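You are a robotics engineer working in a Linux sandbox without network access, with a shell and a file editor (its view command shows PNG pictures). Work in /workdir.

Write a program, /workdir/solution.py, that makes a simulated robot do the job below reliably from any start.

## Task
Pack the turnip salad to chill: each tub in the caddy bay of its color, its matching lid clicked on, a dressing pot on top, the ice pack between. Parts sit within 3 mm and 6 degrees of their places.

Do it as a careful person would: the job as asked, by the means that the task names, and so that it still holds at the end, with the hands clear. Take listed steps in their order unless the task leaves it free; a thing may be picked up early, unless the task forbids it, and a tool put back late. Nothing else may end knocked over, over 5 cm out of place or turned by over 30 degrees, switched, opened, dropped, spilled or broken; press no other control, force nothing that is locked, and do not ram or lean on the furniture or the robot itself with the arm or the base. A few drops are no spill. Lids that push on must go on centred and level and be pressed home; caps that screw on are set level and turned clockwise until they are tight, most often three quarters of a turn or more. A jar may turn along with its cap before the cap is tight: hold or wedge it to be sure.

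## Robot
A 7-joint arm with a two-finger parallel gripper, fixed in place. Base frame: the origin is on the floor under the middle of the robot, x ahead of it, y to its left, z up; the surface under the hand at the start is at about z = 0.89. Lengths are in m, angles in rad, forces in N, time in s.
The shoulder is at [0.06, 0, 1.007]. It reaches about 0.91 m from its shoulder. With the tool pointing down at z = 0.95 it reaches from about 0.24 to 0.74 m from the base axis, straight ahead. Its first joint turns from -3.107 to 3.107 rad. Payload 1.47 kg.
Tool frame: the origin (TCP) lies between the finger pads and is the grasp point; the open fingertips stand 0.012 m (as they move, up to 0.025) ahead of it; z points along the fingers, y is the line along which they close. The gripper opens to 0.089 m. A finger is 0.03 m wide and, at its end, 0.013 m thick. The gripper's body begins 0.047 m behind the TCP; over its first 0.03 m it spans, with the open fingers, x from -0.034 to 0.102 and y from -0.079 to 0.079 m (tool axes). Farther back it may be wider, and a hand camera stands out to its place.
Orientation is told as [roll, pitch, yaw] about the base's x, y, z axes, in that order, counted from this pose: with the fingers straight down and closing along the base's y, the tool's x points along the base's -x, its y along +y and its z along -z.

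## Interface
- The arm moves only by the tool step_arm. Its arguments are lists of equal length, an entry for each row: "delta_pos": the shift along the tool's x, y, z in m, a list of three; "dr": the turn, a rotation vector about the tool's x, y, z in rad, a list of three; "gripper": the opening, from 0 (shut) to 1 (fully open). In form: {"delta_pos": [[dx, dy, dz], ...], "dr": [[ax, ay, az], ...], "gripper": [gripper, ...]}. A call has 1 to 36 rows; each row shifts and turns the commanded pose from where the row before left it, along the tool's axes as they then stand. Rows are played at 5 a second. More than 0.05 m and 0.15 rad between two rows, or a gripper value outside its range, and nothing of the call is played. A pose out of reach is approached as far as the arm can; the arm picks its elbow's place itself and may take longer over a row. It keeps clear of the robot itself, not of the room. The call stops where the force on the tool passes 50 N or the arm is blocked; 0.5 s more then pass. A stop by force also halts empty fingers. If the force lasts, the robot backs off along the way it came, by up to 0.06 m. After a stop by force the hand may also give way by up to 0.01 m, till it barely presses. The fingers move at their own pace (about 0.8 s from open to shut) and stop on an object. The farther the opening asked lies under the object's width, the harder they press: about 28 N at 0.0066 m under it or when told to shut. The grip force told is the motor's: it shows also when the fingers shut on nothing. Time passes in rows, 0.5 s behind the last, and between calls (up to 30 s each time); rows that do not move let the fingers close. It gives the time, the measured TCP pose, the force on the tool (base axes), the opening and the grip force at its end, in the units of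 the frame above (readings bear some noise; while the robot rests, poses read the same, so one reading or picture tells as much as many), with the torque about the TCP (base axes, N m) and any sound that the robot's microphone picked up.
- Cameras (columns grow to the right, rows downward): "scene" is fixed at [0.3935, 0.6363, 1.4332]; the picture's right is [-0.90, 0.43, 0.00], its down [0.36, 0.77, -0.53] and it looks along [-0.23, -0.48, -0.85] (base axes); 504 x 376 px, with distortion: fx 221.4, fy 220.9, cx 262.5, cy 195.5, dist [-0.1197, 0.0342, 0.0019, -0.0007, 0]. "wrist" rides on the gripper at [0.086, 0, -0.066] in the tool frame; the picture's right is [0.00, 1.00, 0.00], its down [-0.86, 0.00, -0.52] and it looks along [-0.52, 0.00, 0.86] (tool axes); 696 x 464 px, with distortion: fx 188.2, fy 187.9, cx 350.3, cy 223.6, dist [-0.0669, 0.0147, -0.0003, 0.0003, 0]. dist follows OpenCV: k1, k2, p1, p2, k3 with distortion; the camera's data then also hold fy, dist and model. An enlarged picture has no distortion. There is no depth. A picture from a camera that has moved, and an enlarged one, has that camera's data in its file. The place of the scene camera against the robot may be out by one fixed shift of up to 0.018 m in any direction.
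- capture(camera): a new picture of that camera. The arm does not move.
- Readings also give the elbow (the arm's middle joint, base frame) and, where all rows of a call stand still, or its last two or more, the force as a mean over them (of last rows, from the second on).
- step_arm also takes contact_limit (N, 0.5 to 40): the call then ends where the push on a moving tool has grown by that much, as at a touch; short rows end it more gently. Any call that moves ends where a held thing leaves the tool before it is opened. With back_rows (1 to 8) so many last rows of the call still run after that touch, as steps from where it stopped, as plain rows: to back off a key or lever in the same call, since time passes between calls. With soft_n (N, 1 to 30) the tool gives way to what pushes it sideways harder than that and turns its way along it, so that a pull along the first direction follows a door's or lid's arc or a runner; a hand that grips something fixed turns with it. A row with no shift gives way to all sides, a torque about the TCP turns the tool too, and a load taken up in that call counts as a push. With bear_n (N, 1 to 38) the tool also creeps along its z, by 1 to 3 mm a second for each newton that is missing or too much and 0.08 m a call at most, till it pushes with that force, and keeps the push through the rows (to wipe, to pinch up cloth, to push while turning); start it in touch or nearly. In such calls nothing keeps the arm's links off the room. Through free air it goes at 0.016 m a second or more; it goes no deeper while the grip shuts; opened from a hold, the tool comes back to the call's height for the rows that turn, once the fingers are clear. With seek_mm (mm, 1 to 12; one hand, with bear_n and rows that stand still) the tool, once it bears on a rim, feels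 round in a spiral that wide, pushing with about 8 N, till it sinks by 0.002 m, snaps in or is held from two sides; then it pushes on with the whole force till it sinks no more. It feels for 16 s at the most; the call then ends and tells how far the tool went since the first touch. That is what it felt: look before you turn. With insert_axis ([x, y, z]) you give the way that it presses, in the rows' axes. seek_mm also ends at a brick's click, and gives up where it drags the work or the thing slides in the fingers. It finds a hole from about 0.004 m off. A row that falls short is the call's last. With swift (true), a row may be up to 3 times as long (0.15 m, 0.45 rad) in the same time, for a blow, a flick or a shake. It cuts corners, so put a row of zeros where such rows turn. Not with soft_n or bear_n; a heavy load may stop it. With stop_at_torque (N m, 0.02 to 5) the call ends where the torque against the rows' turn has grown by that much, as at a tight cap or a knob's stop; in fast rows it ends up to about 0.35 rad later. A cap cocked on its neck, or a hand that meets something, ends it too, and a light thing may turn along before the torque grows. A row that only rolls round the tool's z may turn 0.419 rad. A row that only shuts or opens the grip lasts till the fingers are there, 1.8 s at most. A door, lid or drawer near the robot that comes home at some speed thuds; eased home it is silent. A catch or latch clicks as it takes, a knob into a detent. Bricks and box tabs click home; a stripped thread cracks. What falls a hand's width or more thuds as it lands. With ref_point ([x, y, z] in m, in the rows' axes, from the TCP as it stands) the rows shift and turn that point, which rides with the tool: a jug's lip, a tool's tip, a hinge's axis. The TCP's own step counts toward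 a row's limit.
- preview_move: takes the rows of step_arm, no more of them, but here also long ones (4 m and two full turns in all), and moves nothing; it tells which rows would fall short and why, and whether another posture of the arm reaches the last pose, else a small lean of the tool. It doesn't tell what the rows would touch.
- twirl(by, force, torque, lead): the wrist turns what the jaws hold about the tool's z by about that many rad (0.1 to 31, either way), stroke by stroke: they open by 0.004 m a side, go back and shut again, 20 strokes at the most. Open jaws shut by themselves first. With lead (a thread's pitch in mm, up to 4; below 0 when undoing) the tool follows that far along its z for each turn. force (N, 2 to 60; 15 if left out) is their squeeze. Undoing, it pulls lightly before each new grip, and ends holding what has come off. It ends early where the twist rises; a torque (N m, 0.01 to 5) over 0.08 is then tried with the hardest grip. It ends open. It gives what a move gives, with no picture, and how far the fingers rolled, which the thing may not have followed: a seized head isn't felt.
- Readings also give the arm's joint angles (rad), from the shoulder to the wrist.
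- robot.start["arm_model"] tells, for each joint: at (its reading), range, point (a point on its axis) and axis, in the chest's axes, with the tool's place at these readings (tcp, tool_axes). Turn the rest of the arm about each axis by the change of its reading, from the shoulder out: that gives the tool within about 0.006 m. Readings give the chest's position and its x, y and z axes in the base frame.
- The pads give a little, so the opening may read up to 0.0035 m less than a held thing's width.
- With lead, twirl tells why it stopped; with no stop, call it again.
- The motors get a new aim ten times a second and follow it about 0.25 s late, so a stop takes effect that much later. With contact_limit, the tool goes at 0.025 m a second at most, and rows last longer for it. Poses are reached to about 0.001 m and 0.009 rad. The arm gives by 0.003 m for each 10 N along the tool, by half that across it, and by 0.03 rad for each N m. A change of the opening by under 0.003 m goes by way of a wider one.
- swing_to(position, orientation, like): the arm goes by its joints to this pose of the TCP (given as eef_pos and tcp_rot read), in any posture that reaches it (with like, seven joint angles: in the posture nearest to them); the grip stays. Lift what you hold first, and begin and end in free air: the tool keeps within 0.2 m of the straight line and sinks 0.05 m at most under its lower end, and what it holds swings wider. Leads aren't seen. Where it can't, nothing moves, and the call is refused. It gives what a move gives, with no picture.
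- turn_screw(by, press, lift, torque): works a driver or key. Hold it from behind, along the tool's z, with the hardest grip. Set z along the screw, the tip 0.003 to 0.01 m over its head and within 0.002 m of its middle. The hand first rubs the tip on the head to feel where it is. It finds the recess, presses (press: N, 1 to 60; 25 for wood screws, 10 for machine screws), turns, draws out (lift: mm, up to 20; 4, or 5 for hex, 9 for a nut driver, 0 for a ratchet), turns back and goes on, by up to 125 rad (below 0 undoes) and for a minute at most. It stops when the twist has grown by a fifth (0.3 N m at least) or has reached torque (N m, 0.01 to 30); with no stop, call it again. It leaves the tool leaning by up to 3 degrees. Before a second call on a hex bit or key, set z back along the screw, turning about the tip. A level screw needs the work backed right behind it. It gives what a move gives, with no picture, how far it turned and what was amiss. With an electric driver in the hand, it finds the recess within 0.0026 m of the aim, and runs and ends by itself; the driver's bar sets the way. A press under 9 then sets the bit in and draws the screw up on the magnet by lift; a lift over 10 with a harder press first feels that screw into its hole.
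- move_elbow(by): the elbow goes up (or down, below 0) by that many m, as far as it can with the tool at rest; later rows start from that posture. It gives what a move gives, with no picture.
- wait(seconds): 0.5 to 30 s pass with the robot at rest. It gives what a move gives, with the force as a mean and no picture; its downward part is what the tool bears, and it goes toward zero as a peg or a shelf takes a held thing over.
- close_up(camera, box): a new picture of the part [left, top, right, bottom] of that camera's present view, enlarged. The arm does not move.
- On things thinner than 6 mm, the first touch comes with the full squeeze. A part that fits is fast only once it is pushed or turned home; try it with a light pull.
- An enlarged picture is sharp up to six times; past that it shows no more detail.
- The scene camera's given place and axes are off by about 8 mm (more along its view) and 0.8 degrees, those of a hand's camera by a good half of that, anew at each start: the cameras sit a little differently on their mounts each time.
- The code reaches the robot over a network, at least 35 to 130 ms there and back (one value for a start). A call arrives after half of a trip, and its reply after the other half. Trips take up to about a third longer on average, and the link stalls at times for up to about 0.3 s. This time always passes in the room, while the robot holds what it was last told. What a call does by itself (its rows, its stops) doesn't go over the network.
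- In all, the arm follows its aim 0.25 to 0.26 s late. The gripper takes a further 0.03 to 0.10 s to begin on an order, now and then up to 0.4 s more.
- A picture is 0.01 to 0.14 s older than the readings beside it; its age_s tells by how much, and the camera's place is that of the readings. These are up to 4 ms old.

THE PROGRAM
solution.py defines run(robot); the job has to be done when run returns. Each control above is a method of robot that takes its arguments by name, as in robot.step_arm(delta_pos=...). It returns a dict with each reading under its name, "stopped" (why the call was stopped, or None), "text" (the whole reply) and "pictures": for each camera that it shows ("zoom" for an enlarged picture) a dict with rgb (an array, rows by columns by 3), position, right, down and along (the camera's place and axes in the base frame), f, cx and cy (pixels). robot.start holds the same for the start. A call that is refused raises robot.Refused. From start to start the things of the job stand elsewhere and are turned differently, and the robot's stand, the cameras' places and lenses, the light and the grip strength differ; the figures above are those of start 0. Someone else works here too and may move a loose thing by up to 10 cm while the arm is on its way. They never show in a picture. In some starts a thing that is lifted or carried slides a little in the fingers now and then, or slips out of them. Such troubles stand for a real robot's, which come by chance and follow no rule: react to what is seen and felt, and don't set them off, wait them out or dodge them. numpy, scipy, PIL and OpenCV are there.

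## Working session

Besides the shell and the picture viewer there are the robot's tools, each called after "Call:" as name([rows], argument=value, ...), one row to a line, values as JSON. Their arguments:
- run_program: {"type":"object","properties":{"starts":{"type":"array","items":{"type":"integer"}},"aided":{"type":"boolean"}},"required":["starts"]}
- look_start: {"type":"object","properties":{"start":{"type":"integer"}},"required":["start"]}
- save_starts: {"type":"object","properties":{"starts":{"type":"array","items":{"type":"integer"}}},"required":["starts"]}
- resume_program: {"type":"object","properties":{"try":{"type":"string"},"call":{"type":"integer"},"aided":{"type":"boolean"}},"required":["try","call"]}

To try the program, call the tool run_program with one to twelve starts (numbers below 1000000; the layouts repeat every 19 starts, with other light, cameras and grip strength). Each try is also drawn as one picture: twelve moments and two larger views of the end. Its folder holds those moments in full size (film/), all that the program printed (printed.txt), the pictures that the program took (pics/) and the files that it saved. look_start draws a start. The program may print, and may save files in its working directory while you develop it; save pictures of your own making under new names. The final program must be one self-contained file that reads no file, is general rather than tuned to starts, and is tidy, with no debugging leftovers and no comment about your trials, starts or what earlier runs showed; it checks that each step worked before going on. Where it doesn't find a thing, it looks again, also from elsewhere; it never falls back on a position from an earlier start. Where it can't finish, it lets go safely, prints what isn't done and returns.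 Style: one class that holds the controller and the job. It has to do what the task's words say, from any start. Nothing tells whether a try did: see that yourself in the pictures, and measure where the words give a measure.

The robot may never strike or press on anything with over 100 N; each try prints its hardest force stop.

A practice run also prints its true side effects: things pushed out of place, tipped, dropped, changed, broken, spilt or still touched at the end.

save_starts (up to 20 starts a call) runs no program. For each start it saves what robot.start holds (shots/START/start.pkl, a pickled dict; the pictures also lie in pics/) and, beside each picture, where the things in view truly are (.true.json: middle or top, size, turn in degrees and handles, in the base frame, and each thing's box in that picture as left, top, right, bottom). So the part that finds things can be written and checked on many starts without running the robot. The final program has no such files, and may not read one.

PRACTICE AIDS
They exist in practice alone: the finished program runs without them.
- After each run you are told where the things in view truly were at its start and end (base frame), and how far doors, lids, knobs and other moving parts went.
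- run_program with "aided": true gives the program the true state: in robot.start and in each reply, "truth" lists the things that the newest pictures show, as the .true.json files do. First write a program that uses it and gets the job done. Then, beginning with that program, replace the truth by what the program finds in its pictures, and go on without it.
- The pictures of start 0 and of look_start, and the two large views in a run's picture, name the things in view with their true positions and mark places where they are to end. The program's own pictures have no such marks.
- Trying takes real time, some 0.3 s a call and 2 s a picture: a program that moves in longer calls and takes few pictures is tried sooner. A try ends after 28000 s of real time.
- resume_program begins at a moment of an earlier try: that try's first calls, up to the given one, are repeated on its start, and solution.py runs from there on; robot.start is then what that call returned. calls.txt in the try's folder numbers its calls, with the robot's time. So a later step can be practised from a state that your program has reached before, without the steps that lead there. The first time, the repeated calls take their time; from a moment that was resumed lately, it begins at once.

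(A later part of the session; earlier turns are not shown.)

Call:
run_program(starts=[0], aided=true)

```text
start 0: the program ran to its end; ended at 14 s after 16 calls; force stops 0; side effects: none; picture: runs/003_start0/film.png
truly, at the start (base frame, m): stoneware caddy middle [0.364, 0.283, 0.905], turned -48.0 degrees; red salad tub middle [0.129, 0.442, 0.92], turned -44.0 degrees; dressing pot middle [0.18, 0.354, 0.913], turned -46.0 degrees; yellow salad tub middle [0.103, 0.6, 0.92], turned -45.0 degrees; dressing pot middle [0.214, 0.387, 0.913], turned -46.0 degrees; green salad tub middle [0.194, 0.506, 0.92], turned -46.0 degrees; dressing pot middle [0.247, 0.419, 0.913], turned -46.0 degrees; blue salad tub middle [0.037, 0.535, 0.92], turned -47.0 degrees; dressing pot middle [0.281, 0.452, 0.913], turned -46.0 degrees; ice pack middle [0.511, 0.137, 0.937], turned 49.0 degrees; red tub lid middle [0.718, 0.02, 0.904], turned -42.0 degrees; yellow tub lid middle [0.657, -0.051, 0.904], turned -41.0 degrees; green tub lid middle [0.555, 0.037, 0.904], turned -40.0 degrees; blue tub lid middle [0.616, 0.108, 0.904], turned -39.0 degrees; tub tray middle [0.138, 0.497, 0.896], turned -46.0 degrees; salad bowl lid middle [0.405, 0.616, 0.9], turned 155.0 degrees
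truly, at the end (base frame, m): stoneware caddy middle [0.364, 0.283, 0.905], turned -48.0 degrees; red salad tub middle [0.129, 0.442, 0.92], turned -44.0 degrees; dressing pot middle [0.18, 0.354, 0.913], turned -46.0 degrees; yellow salad tub middle [0.103, 0.6, 0.92], turned -45.0 degrees; dressing pot middle [0.214, 0.387, 0.913], turned -46.0 degrees; green salad tub middle [0.194, 0.506, 0.92], turned -46.0 degrees; dressing pot middle [0.247, 0.419, 0.913], turned -46.0 degrees; blue salad tub middle [0.037, 0.535, 0.92], turned -47.0 degrees; dressing pot middle [0.281, 0.452, 0.913], turned -46.0 degrees; ice pack middle [0.511, 0.137, 0.937], turned 49.0 degrees; red tub lid middle [0.718, 0.02, 0.904], turned -42.0 degrees; yellow tub lid middle [0.657, -0.051, 0.904], turned -41.0 degrees; green tub lid middle [0.555, 0.037, 0.904], turned -40.0 degrees; blue tub lid middle [0.616, 0.108, 0.904], turned -39.0 degrees; lid tray middle [0.613, 0.049, 0.896], turned -41.0 degrees; sponge middle [0.658, 0.247, 0.906]
truly, parts that move: processor speed dial turns from 0 (shut) to 100 (open) degrees: 0 at the start, 0 to 0 on the way, 0 at the end
 [0.3, -0.3, 0.4] w 0.0888 0.0 None t 13.0 []
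move [0.555 0.037 1.014] -> [0.5525, 0.0367, 1.017] [0.0, 0.005, 2.305] F [0.0, -0.5, 0.6] w 0.0888 0.0 None t 14.2 []
[{'name': 'stoneware caddy', 'centre': [0.364, 0.283, 0.905], 'size': [0.218, 0.183, 0.031], 'yaw': -48.0, 'tilt': 0, 'foot_top_z': [0.89, 0.921]}, {'name': 'red salad tub', 'centre': [0.129, 0.442, 0.92], 'size': [0.1, 0.056, 0.052], 'yaw': -44.0, 'tilt': 0, 'foot_top_z': [0.894, 0.946]}, {'name': 'dressing pot', 'centre': [0.18, 0.354, 0.913], 'size': [0.031, 0.031, 0.038], 'yaw': -46.0, 'tilt': 0, 'foot_top_z': [0.894, 0.932]}, {'name': 'yellow salad tub', 'centre': [0.103, 0.6, 0.92], 'size': [0.1, 0.056, 0.052], 'yaw': -45.0, 'tilt': 0, 'foot_top_z': [0.894, 0.946]}, {'name': 'dressing pot', 'centre': [0.214, 0.387, 0.913], 'size': [0.031, 0.031, 0.038], 'yaw': -46.0, 'tilt': 0, 'foot_top_z': [0.894, 0.932]}, {'name': 'green salad tub', 'centre': [0.194, 0.506, 0.92], 'size': [0.1, 0.056, 0.052], 'yaw': -46.0, 'tilt': 0, 'foot_top_z': [0.894, 0.946]}, {'name': 'dressing pot', 'centre': [0.247, 0.419, 0.913], 'size': [0.031, 0.031, 0.038], 'yaw': -46.0, 'tilt': 0, 'foot_top_z': [0.894, 0.932]}, {'name': 'blue salad tub', 'centre': [0.037, 0.535, 0.92], 'size': [0.1, 0.056, 0.052], 'yaw': -47.0, 'tilt': 0, 'foot_top_z': [0.894, 0.946]}, {'name': 'dressing pot', 'centre': [0.281, 0.452, 0.913], 'size': [0.031, 0.031, 0.038], 'yaw': -46.0, 'tilt': 0, 'foot_top_z': [0.894, 0.932]}, {'name': 'ice pack', 'centre': [0.511, 0.137, 0.937], 'size': [0.16, 0.022, 0.086], 'yaw': 49.0, 'tilt': 0, 'foot_top_z': [0.894, 0.98]}, {'name': 'red tub lid', 'centre': [0.718, 0.02, 0.904], 'size': [0.106, 0.062, 0.021], 'yaw': -42.0, 'tilt': 0, 'foot_top_z': [0.894, 0.915]}, {'name': 'yellow tub lid', 'centre': [0.657, -0.051, 0.904], 'size': [0.106, 0.062, 0.021], 'yaw':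 -41.0, 'tilt': 0, 'foot_top_z': [0.894, 0.915]}, {'name': 'green tub lid', 'centre': [0.555, 0.037, 0.904], 'size': [0.106, 0.062, 0.021], 'yaw': -40.0, 'tilt': 0, 'foot_top_z': [0.894, 0.915]}, {'name': 'blue tub lid', 'centre': [0.616, 0.108, 0.904], 'size': [0.106, 0.062, 0.021], 'yaw': -39.0, 'tilt': 0, 'foot_top_z': [0.894, 0.915]}, {'name': 'lid tray', 'centre': [0.613, 0.049, 0.896], 'size': [0.335, 0.2, 0.012], 'yaw': -41.0, 'tilt': 0, 'foot_top_z': [0.89, 0.902]}, {'name': 'sponge', 'centre': [0.658, 0.247, 0.906], 'corners': [[0.711, 0.242, 0.893], [0.643, 0.299, 0.893], [0.604, 0.253, 0.907], [0.673, 0.196, 0.919]], 'top_z': 0.922}]
```

```bash
cd /workdir; ls -R runs/003_start0; head -c 4500 runs/003_start0/printed.txt; cat runs/003_start0/calls.txt
```

```text
runs/003_start0:
a.pkl
b.pkl
c.pkl
calls.txt
d.pkl
e.pkl
f.pkl
film
film.png
g.pkl
h.pkl
i.pkl
j.pkl
pics
printed.txt
solution.py

runs/003_start0/film:
00_0s.png
01_0s.png
02_8s.png
03_8s.png
04_8s.png
05_8s.png
06_13s.png
07_13s.png
08_13s.png
09_13s.png
10_14s.png
11_14s.png

runs/003_start0/pics:
000_scene.json
000_scene.png
000_wrist.json
000_wrist.png
002_wrist.json
002_wrist.png
003_zoom.json
003_zoom.png
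004_zoom.json
004_zoom.png
005_zoom.json
005_zoom.png
006_zoom.json
006_zoom.png
007_zoom.json
007_zoom.png
008_zoom.json
008_zoom.png
010_zoom.json
010_zoom.png
017_zoom.json
017_zoom.png
018_zoom.json
018_zoom.png
<class 'list'> ['stoneware caddy', 'red salad tub', 'dressing pot', 'yellow salad tub', 'green salad tub', 'blue salad tub', 'ice pack', 'red tub lid', 'yellow tub lid', 'green tub lid', 'blue tub lid', 'tub tray', 'salad bowl lid']
move [0.364 0.283 1.065] -> [0.3639, 0.2847, 1.0664] [0.004, 0.004, -0.841] F [0.1, -0.9, 0.4] w 0.0888 0.1 None t 2.0 []
time: 2.0
eef_pos: [0.3639, 0.2847, 1.0664]
tcp_rot: [0.004, 0.004, -0.841]
wrist_force: [0.1, -0.9, 0.4]
ft_torque: [-0.02, 0.01, 0.04]
width: 0.0888
grasp_force: 0.1
joint angles: [0.827, -0.216, -0.068, 1.984, -0.01, 1.37, -1.538]
elbow: [0.0538, -0.0145, 1.3033]
joints allow a turn about the tool's z of: [4.712, -1.571]
chest position: [0.0001, -0.0002, 1.007]
chest axes: [[1.0, 0.0, 0.0], [0.0, 1.0, 0.0], [0.0, 0.0, 1.0]]
dict_keys(['stopped', 'text', 'time', 'eef_pos', 'tcp_rot', 'wrist_force', 'ft_torque', 'width', 'grasp_force', 'joint angles', 'elbow', "joints allow a turn about the tool's z of", 'chest position', 'chest axes', 'truth', 'pictures'])
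taken
dict_keys(['stopped', 'text', 'taken', 'truth', 'pictures'])
2.15 times; it has an f, cx and cy of its own
{'position': array([0.3076, 0.3496, 1.1322]), 'right': array([0.7442, 0.6679, 0.0037]), 'down': array([ 0.572 , -0.6401,  0.5129]), 'along': array([ 0.345 , -0.3795, -0.8584]), 'f': 404.0, 'cx': 348.9, 'cy': 377.8, 'age_s': 0.016} (460, 696, 3)
{'position': array([0.3076, 0.3496, 1.1321]), 'right': array([0.7442, 0.6679, 0.0036]), 'down': array([ 0.572 , -0.64  ,  0.5129]), 'along': array([ 0.3449, -0.3796, -0.8584]), 'f': 1066.8, 'cx': 361.7, 'cy': 725.4, 'age_s': 0.016} (460, 696, 3)
{'position': array([0.3076, 0.3496, 1.1321]), 'right': array([0.7441, 0.668 , 0.0036]), 'down': array([ 0.5721, -0.6399,  0.513 ]), 'along': array([ 0.345 , -0.3797, -0.8584]), 'f': 172.7, 'cx': 350.0, 'cy': 220.7, 'age_s': 0.04} (460, 696, 3)
{'position': array([0.3076, 0.3496, 1.1321]), 'right': array([0.744 , 0.6681, 0.0035]), 'down': array([ 0.5722, -0.6398,  0.513 ]), 'along': array([ 0.3451, -0.3797, -0.8583]), 'f': 272.3, 'cx': 348.5, 'cy': 267.8, 'age_s': 0.03} (460, 696, 3)
{'position': array([0.3935, 0.6363, 1.4332]), 'right': array([-0.9038,  0.428 ,  0.    ]), 'down': array([ 0.363 ,  0.7665, -0.5298]), 'along': array([-0.2268, -0.4788, -0.8481]), 'f': 801.9, 'cx': 807.4, 'cy': 331.9, 'age_s': 0.112} (376, 504, 3)
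move [0.194 0.506 1.04 ] -> [0.1942, 0.5053, 1.0369] [-0.003, -0.006, -0.834] F [0.2, -0.2, -0.8] w 0.0888 0.0 None t 4.8 []
move [0.194 0.506 1.12 ] -> [0.1934, 0.5037, 1.12] [0.0, -0.007, -2.412] F [0.0, -0.1, -0.9] w 0.0888 0.1 None t 7.8 []
move [0.364 0.283 1.105] -> [0.3643, 0.2819, 1.1079] [-0.007, -0.002, 2.309] F [0.9, -0.2, 0.0] w 0.0888 0.1 None t 10.8 []
move [0.555 0.037 1.104] -> [0.558, 0.0391, 1.102] [0.0, -0.004, 2.306] F [0.3, -0.3, 0.4] w 0.0888 0.0 None t 13.0 []
move [0.555 0.037 1.014] -> [0.5525, 0.0367, 1.017] [0.0, 0.005, 2.305] F [0.0, -0.5, 0.6] w 0.0888 0.0 None t 14.2 []
[{'name': 'stoneware caddy', 'centre': [0.364, 0.283, 0.905], 'size': [0.218, 0.183, 0.031], 'yaw': -48.0, 'tilt': 0, 'foot_top_z': [0.89, 0.921]}, {'name': 'red salad tub', 'centre': [0.129, 0.442, 0.92], 'size': [0.1, 0.056, 0.052], 'yaw': -44.0, 'tilt': 0, 'foot_top_z': [0.894, 0.946]}, {'name': 'dressing pot', 'centre': [0.18, 0.354, 0.913], 'size': [0.031, 0.031, 0.038], 'yaw': -46.0, 'tilt': 0, 'foot_top_z': [0.894, 0.932]}, {'name': 'yellow salad tub', 'centre': [0.103, 0.6, 0.92], 'size': [0.1, 0.056, 0.052], 'yaw': -45.0, 'tilt': 0, 'foot_top_z': [0.894, 0.946]}, {'name': 'dressing pot', 'centre': [0.214, 0.387, 0.913], 'size': [0.031, 0.031, 0.038], 'yaw': -46.0, 'tilt': 0, 'foot_top_z': [0.894, 0.932]}, {'name': 'green salad tub', 'centre': [0.194, 0.506, 0.92], 'size': [0.1, 0.056, 0.052], 'yaw': -46.0, 'tilt': 0, 'foot_top_z': [0.894, 0.946]}, {'name': 'dressing pot', 'centre': [0.247, 0.419, 0.913], 'size': [0.031, 0.031, 0.038], 'yaw': -46.0, 'tilt': 0, 'foot_top_z': [0.894, 0.932]}, {'name': 'blue salad tub', 'centre': [0.037, 0.535, 0.92], 'size': [0.1, 0.056, 0.052], 'yaw': -47.0, 'tilt': 0, 'foot_top_z': [0.894, 0.946]}, {'name': 'dressing pot', 'centre': [0.281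, 0.452, 0.913], 'size': [0.031, 0.031, 0.038], 'yaw': -46.0, 'tilt': 0, 'foot_top_z': [0.894, 0.932]}, {'name': 'ice pack', 'centre': [0.511, 0.137, 0.937], 'size': [0.16, 0.022, 0.086], 'yaw': 49.0, 'tilt': 0, 'foot_top_z': [0.894, 0.98]}, {'name': 'red tub lid', 'centre': [0.718, 0.02, 0.904], 'size': [0.106, 0.062, 0.021], 'ya1 2.0 s step_arm
2 2.0 s capture
3 2.1 s close_up
4 2.2 s close_up
5 2.3 s close_up
6 2.4 s close_up
7 2.5 s close_up
8 2.6 s close_up
9 4.8 s step_arm
10 4.8 s close_up
11 7.8 s step_arm
12 10.8 s step_arm
13 13.0 s step_arm
14 14.2 s step_arm
15 14.2 s close_up
16 14.3 s close_up
```

View /workdir/runs/003_start0/film.png

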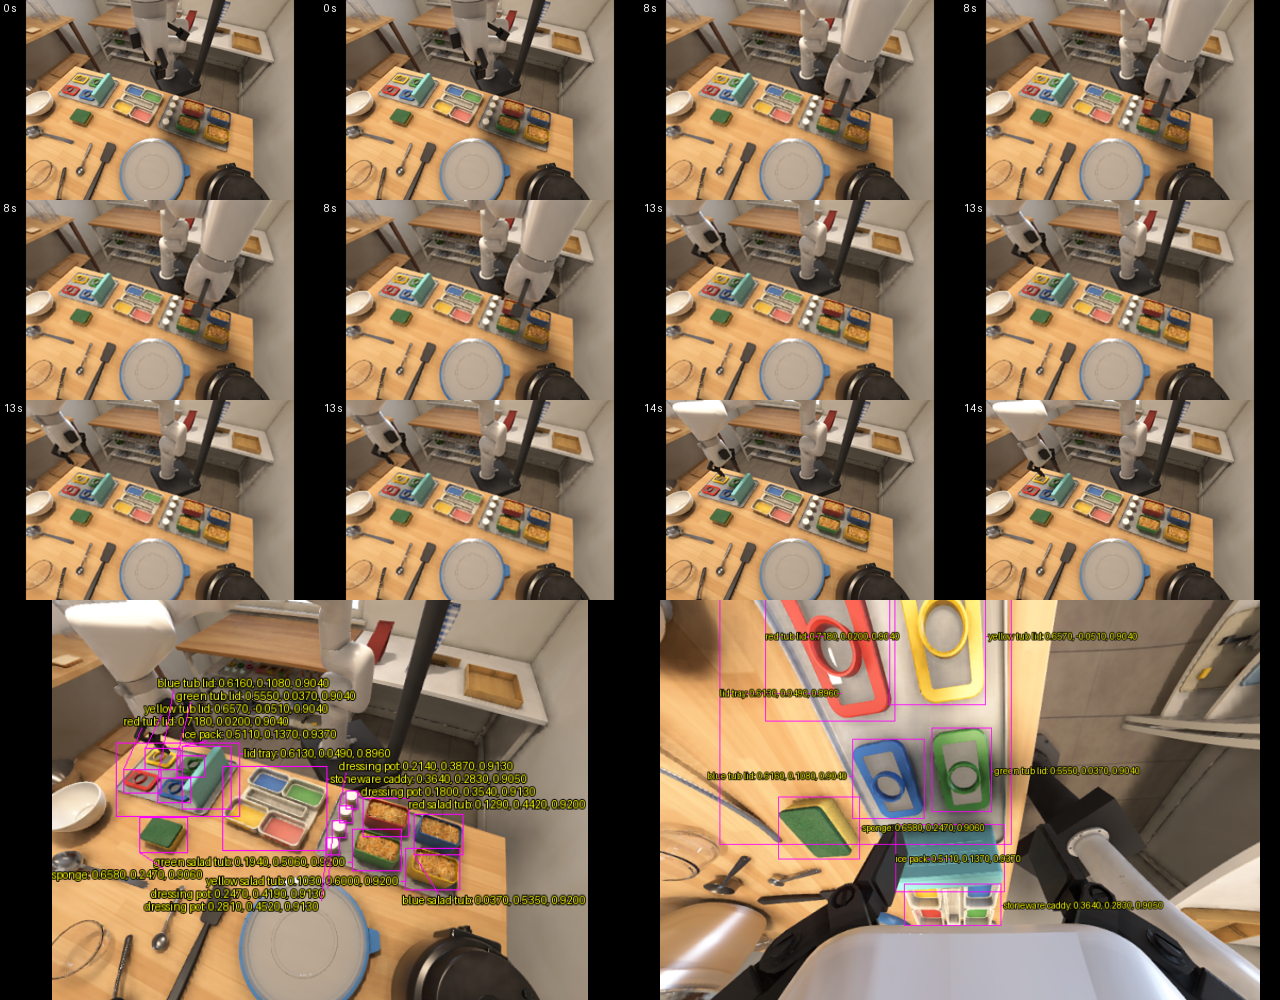

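```bash
cd /workdir; cat > cat.py <<'E'
import sys, cv2, numpy as np
def grid(ims,cols):
    h=max(i.shape[0] for i in ims); w=max(i.shape[1] for i in ims)
    out=np.zeros((h*((len(ims)+cols-1)//cols),w*cols,3),np.uint8)
    for k,i in enumerate(ims):
        out[k//cols*h:k//cols*h+i.shape[0],k%cols*w:k%cols*w+i.shape[1]]=i
    return out
if __name__=='__main__':
    ims=[]
    for f in sys.argv[3:]:
        i=cv2.imread(f); cv2.putText(i,f.split('/')[-1][:12],(4,16),0,0.55,(255,0,255),2); ims.append(i)
    cv2.imwrite(sys.argv[1],grid(ims,int(sys.argv[2])))
E
P=runs/003_start0/pics; python3 cat.py v/a.png 2 $P/003_zoom.png $P/004_zoom.png $P/010_zoom.png $P/017_zoom.png $P/007_zoom.png $P/008_zoom.png
```

```text
(no output)
```

View /workdir/v/a.png

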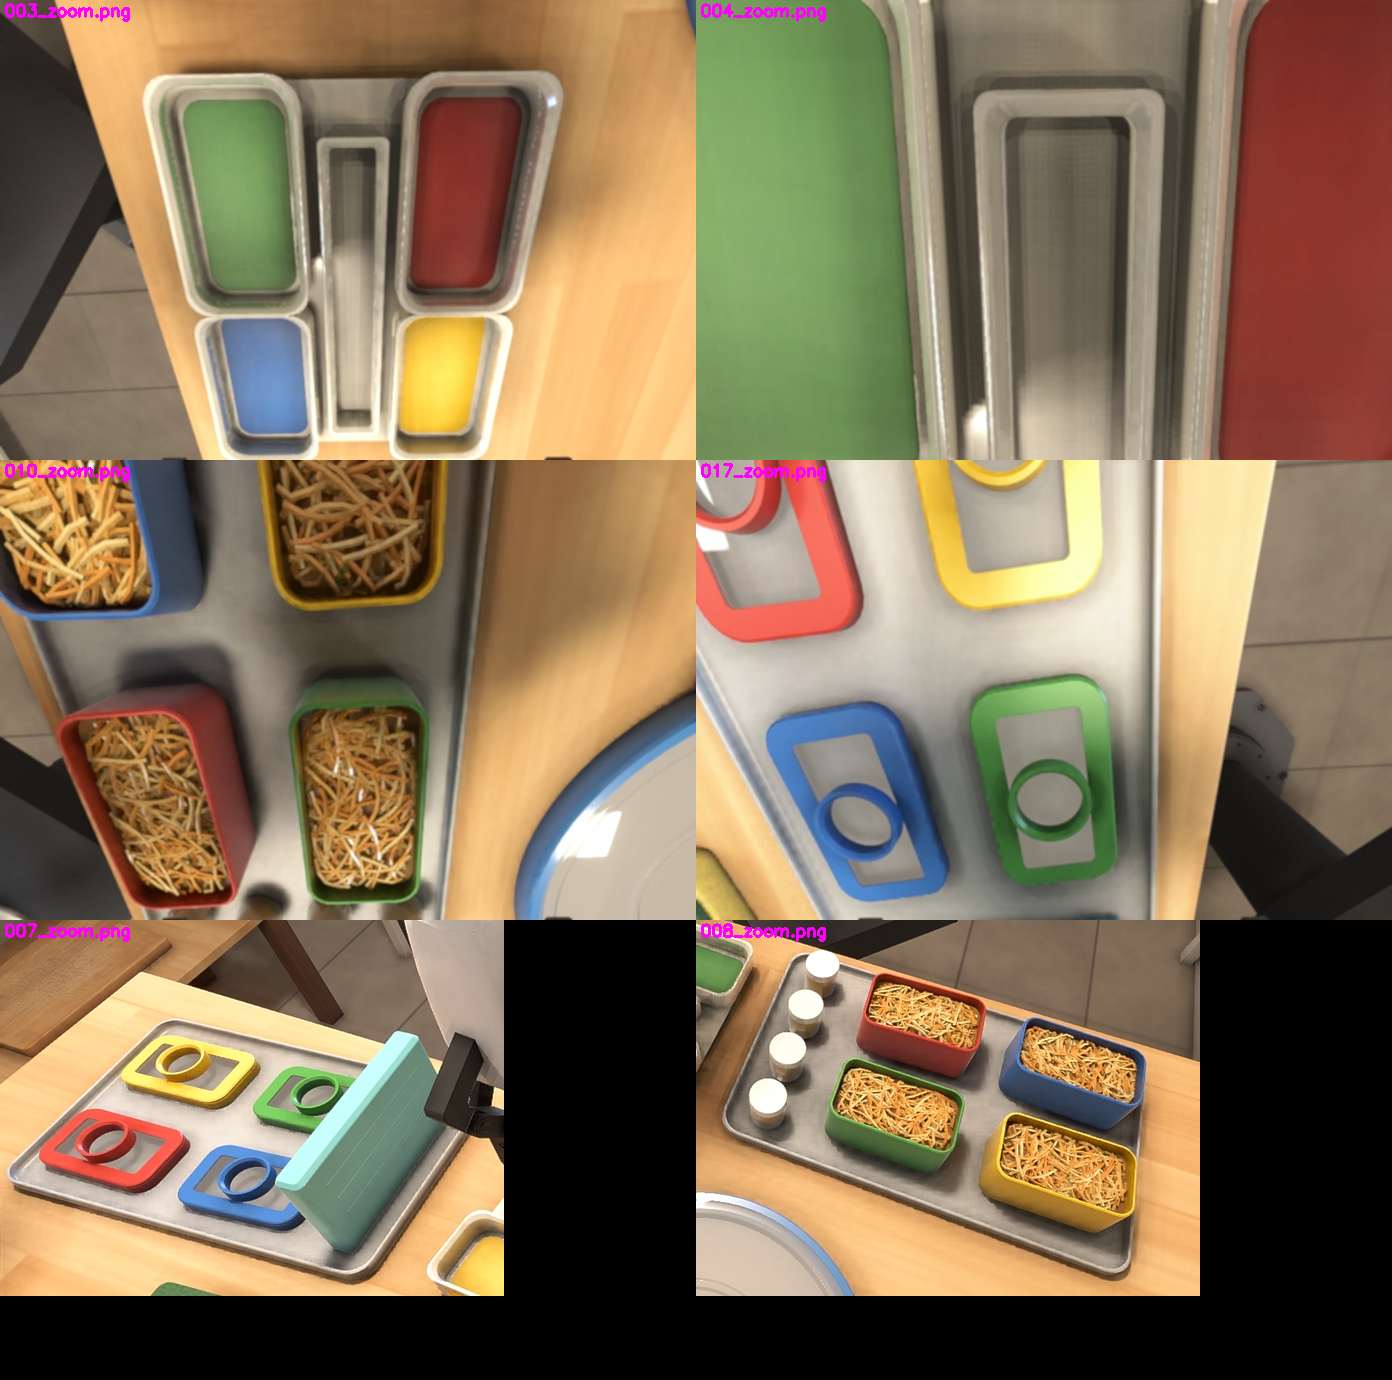

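```bash
cd /workdir; cat > devlib.py <<'E'
import numpy as np, pickle
from scipy.spatial.transform import Rotation as Rot
R0=np.diag([-1.,1,-1])
def tool(yaw,pitch=0,roll=0):
    return Rot.from_euler('xyz',[roll,pitch,yaw]).as_matrix()@R0
class Dev:
    def __init__(s,robot):
        s.r=robot; s.last=robot.start; s.g=1.0; s.n=0; s.log=[]
        s.cp=s.p; s.cR=s.R
    @property
    def p(s): return np.array(s.last['eef_pos'])
    @property
    def R(s): return Rot.from_euler('xyz',s.last['tcp_rot']).as_matrix()@R0
    def rows(s,p,R,step=0.04,rs=0.14):
        p0,Ra=s.cp,s.cR
        rv=Rot.from_matrix(Ra.T@R).as_rotvec()
        n=max(1,int(np.ceil(max(np.linalg.norm(p-p0)/step,np.linalg.norm(rv)/rs))))
        dp=[];dr=[];Rc=Ra
        for i in range(n):
            dp.append((Rc.T@(p-p0)/n).tolist()); dr.append((rv/n).tolist()); Rc=Rc@Rot.from_rotvec(rv/n).as_matrix()
        return dp,dr
    def move(s,p,R=None,g=None,step=0.04,still=0,**k):
        if R is None: R=s.cR
        if g is not None: s.g=g
        p=np.array(p,float)
        dp,dr=s.rows(p,R,step)
        dp+=[[0,0,0]]*still; dr+=[[0,0,0]]*still
        s.last=s.r.step_arm(delta_pos=dp,dr=dr,gripper=[s.g]*len(dp),**k)
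        s.cp=p; s.cR=R
        extra=[l for l in s.last['text'].split('\n') if l.split(':')[0] not in ('time','eef_pos','tcp_rot','wrist_force','ft_torque','width','grasp_force','joint angles','elbow',"joints allow a turn about the tool's z of",'chest position','chest axes')]
        print('move',np.round(p,4),'err',np.round((s.p-p)*1000,1),np.round(Rot.from_matrix(s.R@R.T).as_rotvec()*1000),'F',s.last['wrist_force'],'w',s.last['width'],s.last['grasp_force'],s.last['stopped'],'t',s.last['time'],extra)
        if s.last['stopped']: s.cp=s.p; s.cR=s.R
        return s.last
    def save(s,name,rep):
        rep=dict(rep); rep['state']={k:v for k,v in s.last.items() if k!='pictures'}
        pickle.dump(rep,open(f'{name}.pkl','wb'))
    def zoom(s,name,box,camera='wrist'):
        r=s.r.close_up(camera=camera,box=box); s.save(name,r); return r
E
cat > explore2.py <<'E'
def run(robot):
    d=Dev(robot)
    T={t['name']:t for t in robot.start['truth']}
    cad=np.array(T['stoneware caddy']['centre']); y=np.radians(T['stoneware caddy']['yaw'])
    u=np.array([np.cos(y),np.sin(y),0])
    k=[0]
    def view(c,yaw,tilt,dist,box=[200,20,500,220]):
        # camera looks at c along image row 120
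        R=tool(yaw,tilt)
        ray=np.array([-0.52,0,0.86])+(120-223.6)/188*np.array([-0.86,0,-0.52]); ray/=np.linalg.norm(ray)
        p=c-R@(np.array([0.086,0,-0.066])+ray*dist)
        d.move(p,R,still=1)
        d.zoom(f'v{k[0]:02d}',box); k[0]+=1
    tub=np.array(T['green salad tub']['centre']); pot=np.array([0.247,0.419,0.913])
    lid=np.array(T['green tub lid']['centre']); ice=np.array(T['ice pack']['centre'])
    mid=(tub+pot)/2
    view(mid,y,0,0.26); view(mid,y,0.4,0.26); view(mid,y,-0.3,0.26)
    view(mid,y-1.57,0,0.26); view(mid,y-1.57,0.4,0.26); view(mid,y-1.57,-0.3,0.26)
    view(mid,y-3.14,0,0.26); view(mid,y-3.14,0.4,0.26)
    view(tub,y-3.14,0,0.18); view(pot,y-3.14,0.6,0.2,[275,70,425,170]); view(tub,y-1.57,-0.7,0.22,[275,70,425,170])
    view(cad,y-1.57,0,0.26); view(cad,y-1.57,-0.5,0.26); view(cad,y,0,0.26); view(cad,y-3.14,0,0.26); view(cad,y-3.14,0.5,0.26)
    view(cad,y-1.57,0,0.18)
    view(ice,y-1.57,0,0.26); view(ice,y-3.14,0,0.26)
    view(lid,y-3.14,0,0.22,[275,70,425,170]); view(lid,y-3.14,0.5,0.24,[275,70,425,170]);view(lid,y-1.57,-0.7,0.24,[275,70,425,170]); view(lid,y-1.57,0,0.24,[275,70,425,170])
    d.move(cad+[0,0,0.2],tool(y-3.14))
    for g in (1,0.7,0.35,0):
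        d.move(d.cp,g=g,still=4); d.zoom(f'g{g}',[200,150,500,350])
    for dx in (0.002,0.001,0.0005,0.0005,-0.0005,-0.0005,-0.001,-0.002,0.01,-0.01):
        d.move(d.cp+[dx,0,0])
    for dx in (0.002,0.001,-0.001,-0.002,-0.02,0.02):
        d.move(d.cp+[0,0,dx])
    print(robot.wait(seconds=1)['text'])
    for r,tilt in ((0.72,0),(0.76,0),(0.80,0),(0.87,0.3),(0.87,0.5),(0.87,0.6)):
        R=tool(np.pi-0.01 ,tilt); 
        R=tool(-np.pi,tilt)
        dp,dr=d.rows(np.array([r,0.0,0.91]),R,step=0.2,rs=0.5)
        rep=robot.preview_move(delta_pos=dp,dr=dr,gripper=[1]*len(dp)); print(r,tilt,rep)
E
cat devlib.py explore2.py > solution.py
```

```text
(no output)
```

Call:
run_program(starts=[0], aided=true)

```text
start 0: the program ran to its end; ended at 81 s after 78 calls; force stops 0; side effects: none; picture: runs/004_start0/film.png
truly, at the start (base frame, m): stoneware caddy middle [0.364, 0.283, 0.905], turned -48.0 degrees; red salad tub middle [0.129, 0.442, 0.92], turned -44.0 degrees; dressing pot middle [0.18, 0.354, 0.913], turned -46.0 degrees; yellow salad tub middle [0.103, 0.6, 0.92], turned -45.0 degrees; dressing pot middle [0.214, 0.387, 0.913], turned -46.0 degrees; green salad tub middle [0.194, 0.506, 0.92], turned -46.0 degrees; dressing pot middle [0.247, 0.419, 0.913], turned -46.0 degrees; blue salad tub middle [0.037, 0.535, 0.92], turned -47.0 degrees; dressing pot middle [0.281, 0.452, 0.913], turned -46.0 degrees; ice pack middle [0.511, 0.137, 0.937], turned 49.0 degrees; red tub lid middle [0.718, 0.02, 0.904], turned -42.0 degrees; yellow tub lid middle [0.657, -0.051, 0.904], turned -41.0 degrees; green tub lid middle [0.555, 0.037, 0.904], turned -40.0 degrees; blue tub lid middle [0.616, 0.108, 0.904], turned -39.0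 degrees; tub tray middle [0.138, 0.497, 0.896], turned -46.0 degrees; salad bowl lid middle [0.405, 0.616, 0.9], turned 155.0 degrees
truly, at the end (base frame, m): stoneware caddy middle [0.364, 0.283, 0.905], turned -48.0 degrees; red salad tub middle [0.129, 0.442, 0.92], turned -44.0 degrees; dressing pot middle [0.18, 0.354, 0.913], turned -46.0 degrees; yellow salad tub middle [0.103, 0.6, 0.92], turned -45.0 degrees; dressing pot middle [0.214, 0.387, 0.913], turned -46.0 degrees; green salad tub middle [0.194, 0.506, 0.92], turned -46.0 degrees; dressing pot middle [0.247, 0.419, 0.913], turned -46.0 degrees; blue salad tub middle [0.037, 0.535, 0.92], turned -47.0 degrees; dressing pot middle [0.281, 0.452, 0.913], turned -46.0 degrees; ice pack middle [0.511, 0.137, 0.937], turned 49.0 degrees; red tub lid middle [0.718, 0.02, 0.904], turned -42.0 degrees; yellow tub lid middle [0.657, -0.051, 0.904], turned -41.0 degrees; green tub lid middle [0.555, 0.037, 0.904], turned -40.0 degrees; blue tub lid middle [0.616, 0.108, 0.904], turned -39.0 degrees; tub tray middle [0.138, 0.497, 0.896], turned -46.0 degrees
truly, parts that move: processor speed dial turns from 0 (shut) to 100 (open) degrees: 0 at the start, 0 to 0 on the way, 0 at the end
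062, 0.021], 'yaw': -39.0, 'tilt': 0, 'foot_top_z': [0.894, 0.915]}, {'name': 'tub tray', 'centre': [0.138, 0.497, 0.896], 'size': [0.335, 0.2, 0.012], 'yaw': -46.0, 'tilt': 0, 'foot_top_z': [0.89, 0.902]}], 'pictures': {}}
0.87 0.6 {'stopped': None, 'text': 'every row is in reach', 'every row is in reach': '', 'truth': [{'name': 'stoneware caddy', 'centre': [0.364, 0.283, 0.905], 'size': [0.218, 0.183, 0.031], 'yaw': -48.0, 'tilt': 0, 'foot_top_z': [0.89, 0.921]}, {'name': 'red salad tub', 'centre': [0.129, 0.442, 0.92], 'size': [0.1, 0.056, 0.052], 'yaw': -44.0, 'tilt': 0, 'foot_top_z': [0.894, 0.946]}, {'name': 'dressing pot', 'centre': [0.18, 0.354, 0.913], 'size': [0.031, 0.031, 0.038], 'yaw': -46.0, 'tilt': 0, 'foot_top_z': [0.894, 0.932]}, {'name': 'yellow salad tub', 'centre': [0.103, 0.6, 0.92], 'size': [0.1, 0.056, 0.052], 'yaw': -45.0, 'tilt': 0, 'foot_top_z': [0.894, 0.946]}, {'name': 'dressing pot', 'centre': [0.214, 0.387, 0.913], 'size': [0.031, 0.031, 0.038], 'yaw': -46.0, 'tilt': 0, 'foot_top_z': [0.894, 0.932]}, {'name': 'green salad tub', 'centre': [0.194, 0.506, 0.92], 'size': [0.1, 0.056, 0.052], 'yaw': -46.0, 'tilt': 0, 'foot_top_z': [0.894, 0.946]}, {'name': 'dressing pot', 'centre': [0.247, 0.419, 0.913], 'size': [0.031, 0.031, 0.038], 'yaw': -46.0, 'tilt': 0, 'foot_top_z': [0.894, 0.932]}, {'name': 'blue salad tub', 'centre': [0.037, 0.535, 0.92], 'size': [0.1, 0.056, 0.052], 'yaw': -47.0, 'tilt': 0, 'foot_top_z': [0.894, 0.946]}, {'name': 'dressing pot', 'centre': [0.281, 0.452, 0.913], 'size': [0.031, 0.031, 0.038], 'yaw': -46.0, 'tilt': 0, 'foot_top_z': [0.894, 0.932]}, {'name': 'ice pack', 'centre': [0.511, 0.137, 0.937], 'size': [0.16, 0.022, 0.086], 'yaw': 49.0, 'tilt': 0, 'foot_top_z': [0.894, 0.98]}, {'name': 'red tub lid', 'centre': [0.718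, 0.02, 0.904], 'size': [0.106, 0.062, 0.021], 'yaw': -42.0, 'tilt': 0, 'foot_top_z': [0.894, 0.915]}, {'name': 'yellow tub lid', 'centre': [0.657, -0.051, 0.904], 'size': [0.106, 0.062, 0.021], 'yaw': -41.0, 'tilt': 0, 'foot_top_z': [0.894, 0.915]}, {'name': 'green tub lid', 'centre': [0.555, 0.037, 0.904], 'size': [0.106, 0.062, 0.021], 'yaw': -40.0, 'tilt': 0, 'foot_top_z': [0.894, 0.915]}, {'name': 'blue tub lid', 'centre': [0.616, 0.108, 0.904], 'size': [0.106, 0.062, 0.021], 'yaw': -39.0, 'tilt': 0, 'foot_top_z': [0.894, 0.915]}, {'name': 'tub tray', 'centre': [0.138, 0.497, 0.896], 'size': [0.335, 0.2, 0.012], 'yaw': -46.0, 'tilt': 0, 'foot_top_z': [0.89, 0.902]}], 'pictures': {}}
```

```bash
cd /workdir; cut -c1-170 runs/004_start0/printed.txt | grep -v '^move' ; grep '^move' runs/004_start0/printed.txt | sed 's/F .*None//' ; grep -o "'text': '[^}]*'truth" runs/004_start0/printed.txt | cut -c1-400; python3 - <<'E'
import pickle,glob,cv2
from cat import grid
ims=[]
for f in sorted(glob.glob('runs/004_start0/v*.pkl'))+sorted(glob.glob('runs/004_start0/g*.pkl')):
    i=pickle.load(open(f,'rb'))['pictures']['zoom']['rgb'][:,:,::-1].copy()
    i=cv2.resize(i,None,fx=0.55,fy=0.55,interpolation=cv2.INTER_AREA)
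    cv2.putText(i,f.split('/')[-1][:-4],(4,16),0,0.55,(255,0,255),2); ims.append(i)
cv2.imwrite('v/a.png',grid(ims,5))
E
```

```text
time: 80.8
eef_pos: [0.2331, 0.2496, 1.1147]
tcp_rot: [-0.314, 0.215, 1.92]
wrist_force: [-0.3, -0.1, 0.4]
mean force: [0.01, -0.16, 0.14]
ft_torque: [-0.03, 0.0, 0.04]
width: 0.0
grasp_force: 23.0
joint angles: [-1.436, 0.688, 2.866, 2.224, -0.55, 1.641, 2.66]
elbow: [0.0948, -0.1456, 1.2647]
chest position: [0.0001, -0.0002, 1.007]
chest axes: [[1.0, 0.0, 0.0], [0.0, 1.0, 0.0], [0.0, 0.0, 1.0]]
0.72 0 {'stopped': None, 'text': 'every row is in reach', 'every row is in reach': '', 'truth': [{'name': 'stoneware caddy', 'centre': [0.364, 0.283, 0.905], 'size': [0.2
0.76 0 {'stopped': None, 'text': 'every row is in reach', 'every row is in reach': '', 'truth': [{'name': 'stoneware caddy', 'centre': [0.364, 0.283, 0.905], 'size': [0.2
0.8 0 {'stopped': None, 'text': 'every row is in reach', 'every row is in reach': '', 'truth': [{'name': 'stoneware caddy', 'centre': [0.364, 0.283, 0.905], 'size': [0.21
0.87 0.3 {'stopped': None, 'text': 'every row is in reach', 'every row is in reach': '', 'truth': [{'name': 'stoneware caddy', 'centre': [0.364, 0.283, 0.905], 'size': [0
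0.87 0.5 {'stopped': None, 'text': 'every row is in reach', 'every row is in reach': '', 'truth': [{'name': 'stoneware caddy', 'centre': [0.364, 0.283, 0.905], 'size': [0
0.87 0.6 {'stopped': None, 'text': 'every row is in reach', 'every row is in reach': '', 'truth': [{'name': 'stoneware caddy', 'centre': [0.364, 0.283, 0.905], 'size': [0
move [0.2711 0.4063 1.1103] err [-0.1  1.1  0.6] [-2. -1. -2.]  t 2.0 []
move [0.3176 0.3547 1.0656] err [1.7 1.6 1.7] [ 2. -3.  2.]  t 3.7 []
move [0.2305 0.4514 1.124 ] err [-0.9 -2.6 -0.7] [ 3. -0. -1.]  t 5.5 []
move [0.1644 0.4119 1.1103] err [-0.1 -1.5  2.1] [-4. -1.  1.]  t 8.8 []
move [0.1128 0.3654 1.0656] err [-1.4 -1.  -0.2] [-0. -3. -4.]  t 10.3 []
move [0.2094 0.4525 1.124 ] err [0.1 0.6 1.1] [ 2. -2.  3.]  t 12.2 []
move [0.1699 0.5186 1.1103] err [-0.2 -0.1  1.1] [-2.  4.  1.]  t 15.4 []
move [0.1233 0.5701 1.0656] err [-1.3 -0.3 -2.2] [-3.  2.  2.]  t 16.9 []
move [0.1412 0.5645 1.0339] err [ 0.3 -0.7 -0.3] [-6. -0.  2.]  t 18.4 []
move [0.1532 0.5228 0.9794] err [ 0.8 -0.2  1. ] [-4. -1.  0.]  t 20.3 []
move [0.2238 0.5328 1.0874] err [-18.9  -2.2 -29. ] [ -17. -382. -355.]  t 23.2 ['out of reach, approached as far as the arm can: row 11 (row 11: the arm is stretched; short by 0.008 m and 0.105 rad)']
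move [0.3079 0.2324 1.0988] err [-138.7  -12.3  -12.7] [ -20. -381. -353.]  t 26.1 []
move [0.3838 0.3008 1.1113] err [-128.4  -41.2   17.1] [ -19. -384. -356.]  t 27.8 []
move [0.4146 0.2268 1.0988] err [-152.6  -47.1   26. ] [ -21. -383. -350.]  t 31.0 []
move [0.3134 0.3391 1.0988] err [-102.   -20.1   -5.9] [ -20. -385. -348.]  t 36.5 []
move [0.2573 0.4012 1.0388] err [-52.6  -9.  -20.3] [ -20. -379. -353.]  t 38.3 []
move [0.3055 0.2302 1.0189] err [-108.1  -18.8   -9.1] [ -21. -383. -347.]  t 41.6 []
move [0.4549 0.0864 1.1308] err [-219.7  -49.7   32.1] [ -20. -382. -347.]  t 43.7 []
move [0.4604 0.1931 1.1308] err [-182.6  -58.1   39. ] [ -23. -383. -348.]  t 46.9 []
move [0.5033 0.0943 1.0578] err [-195.6  -72.9   55. ] [ -23. -383. -350.]  t 48.6 []
move [0.4542 0.1486 1.0199] err [-156.7  -64.3   43.7] [ -22. -384. -353.]  t 50.3 []
move [0.5948 0.0729 1.0861] err [-223.4  -97.5   87. ] [ -19. -381. -349.]  t 54.0 []
move [ 0.4983 -0.0141  1.0778] err [-237.2  -63.4   48.5] [ -24. -384. -350.]  t 55.8 []
move [0.364 0.283 1.105] err [-131.4  -34.    11.2] [ -23. -378. -352.]  t 58.9 []
move [0.364 0.283 1.105] err [-132.2  -33.4   11.2] [ -21. -380. -347.]  t 60.5 ['mean force: [0.07, 0.08, 0.05]']
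move [0.364 0.283 1.105] err [-132.2  -33.4   11.2] [ -21. -380. -347.]  t 62.5 ['mean force: [0.19, -0.09, 0.1]']
move [0.364 0.283 1.105] err [-132.2  -33.4   11.2] [ -21. -380. -347.]  t 64.6 ['mean force: [-0.18, -0.06, 0.05]']
move [0.364 0.283 1.105] err [-132.2  -33.4   11.2] [ -21. -380. -347.]  t 66.7 ['mean force: [0.1, 0.26, 0.04]']
move [0.366 0.283 1.105] err [-132.2  -34.4   11.1] [ -21. -380. -347.]  t 67.6 []
move [0.367 0.283 1.105] err [-131.4  -35.4   12.6] [ -21. -380. -347.]  t 68.4 []
move [0.3675 0.283  1.105 ] err [-131.   -35.9   11.4] [ -21. -380. -347.]  t 69.1 []
move [0.368 0.283 1.105] err [-131.   -34.8   12.8] [ -21. -380. -347.]  t 69.9 []
move [0.3675 0.283  1.105 ] err [-130.7  -35.1   11.1] [ -21. -380. -347.]  t 70.7 []
move [0.367 0.283 1.105] err [-131.1  -34.6   11.5] [ -21. -380. -347.]  t 71.5 []
move [0.366 0.283 1.105] err [-130.   -34.7   11.4] [ -21. -380. -347.]  t 72.3 []
move [0.364 0.283 1.105] err [-130.4  -33.5   11.1] [ -21. -380. -347.]  t 73.0 []
move [0.374 0.283 1.105] err [-132.2  -37.2   14.7] [ -20. -379. -349.]  t 73.8 []
move [0.364 0.283 1.105] err [-130.7  -35.1   10.6] [ -21. -382. -347.]  t 74.6 []
move [0.364 0.283 1.107] err [-132.5  -34.2   11.1] [ -20. -382. -347.]  t 75.4 []
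move [0.364 0.283 1.108] err [-132.4  -34.3   11.3] [ -21. -380. -347.]  t 76.2 []
move [0.364 0.283 1.107] err [-131.3  -34.7   11.2] [ -21. -380. -347.]  t 76.9 []
move [0.364 0.283 1.105] err [-131.   -33.9   11.3] [ -21. -380. -347.]  t 77.7 []
move [0.364 0.283 1.085] err [-123.9  -35.6   11.2] [ -23. -381. -347.]  t 78.5 []
move [0.364 0.283 1.105] err [-131.3  -33.5    9.5] [ -21. -380. -347.]  t 79.3 []
'text': 'every row is in reach', 'every row is in reach': '', 'truth
'text': 'every row is in reach', 'every row is in reach': '', 'truth
'text': 'every row is in reach', 'every row is in reach': '', 'truth
'text': 'every row is in reach', 'every row is in reach': '', 'truth
'text': 'every row is in reach', 'every row is in reach': '', 'truth
'text': 'every row is in reach', 'every row is in reach': '', 'truth
```

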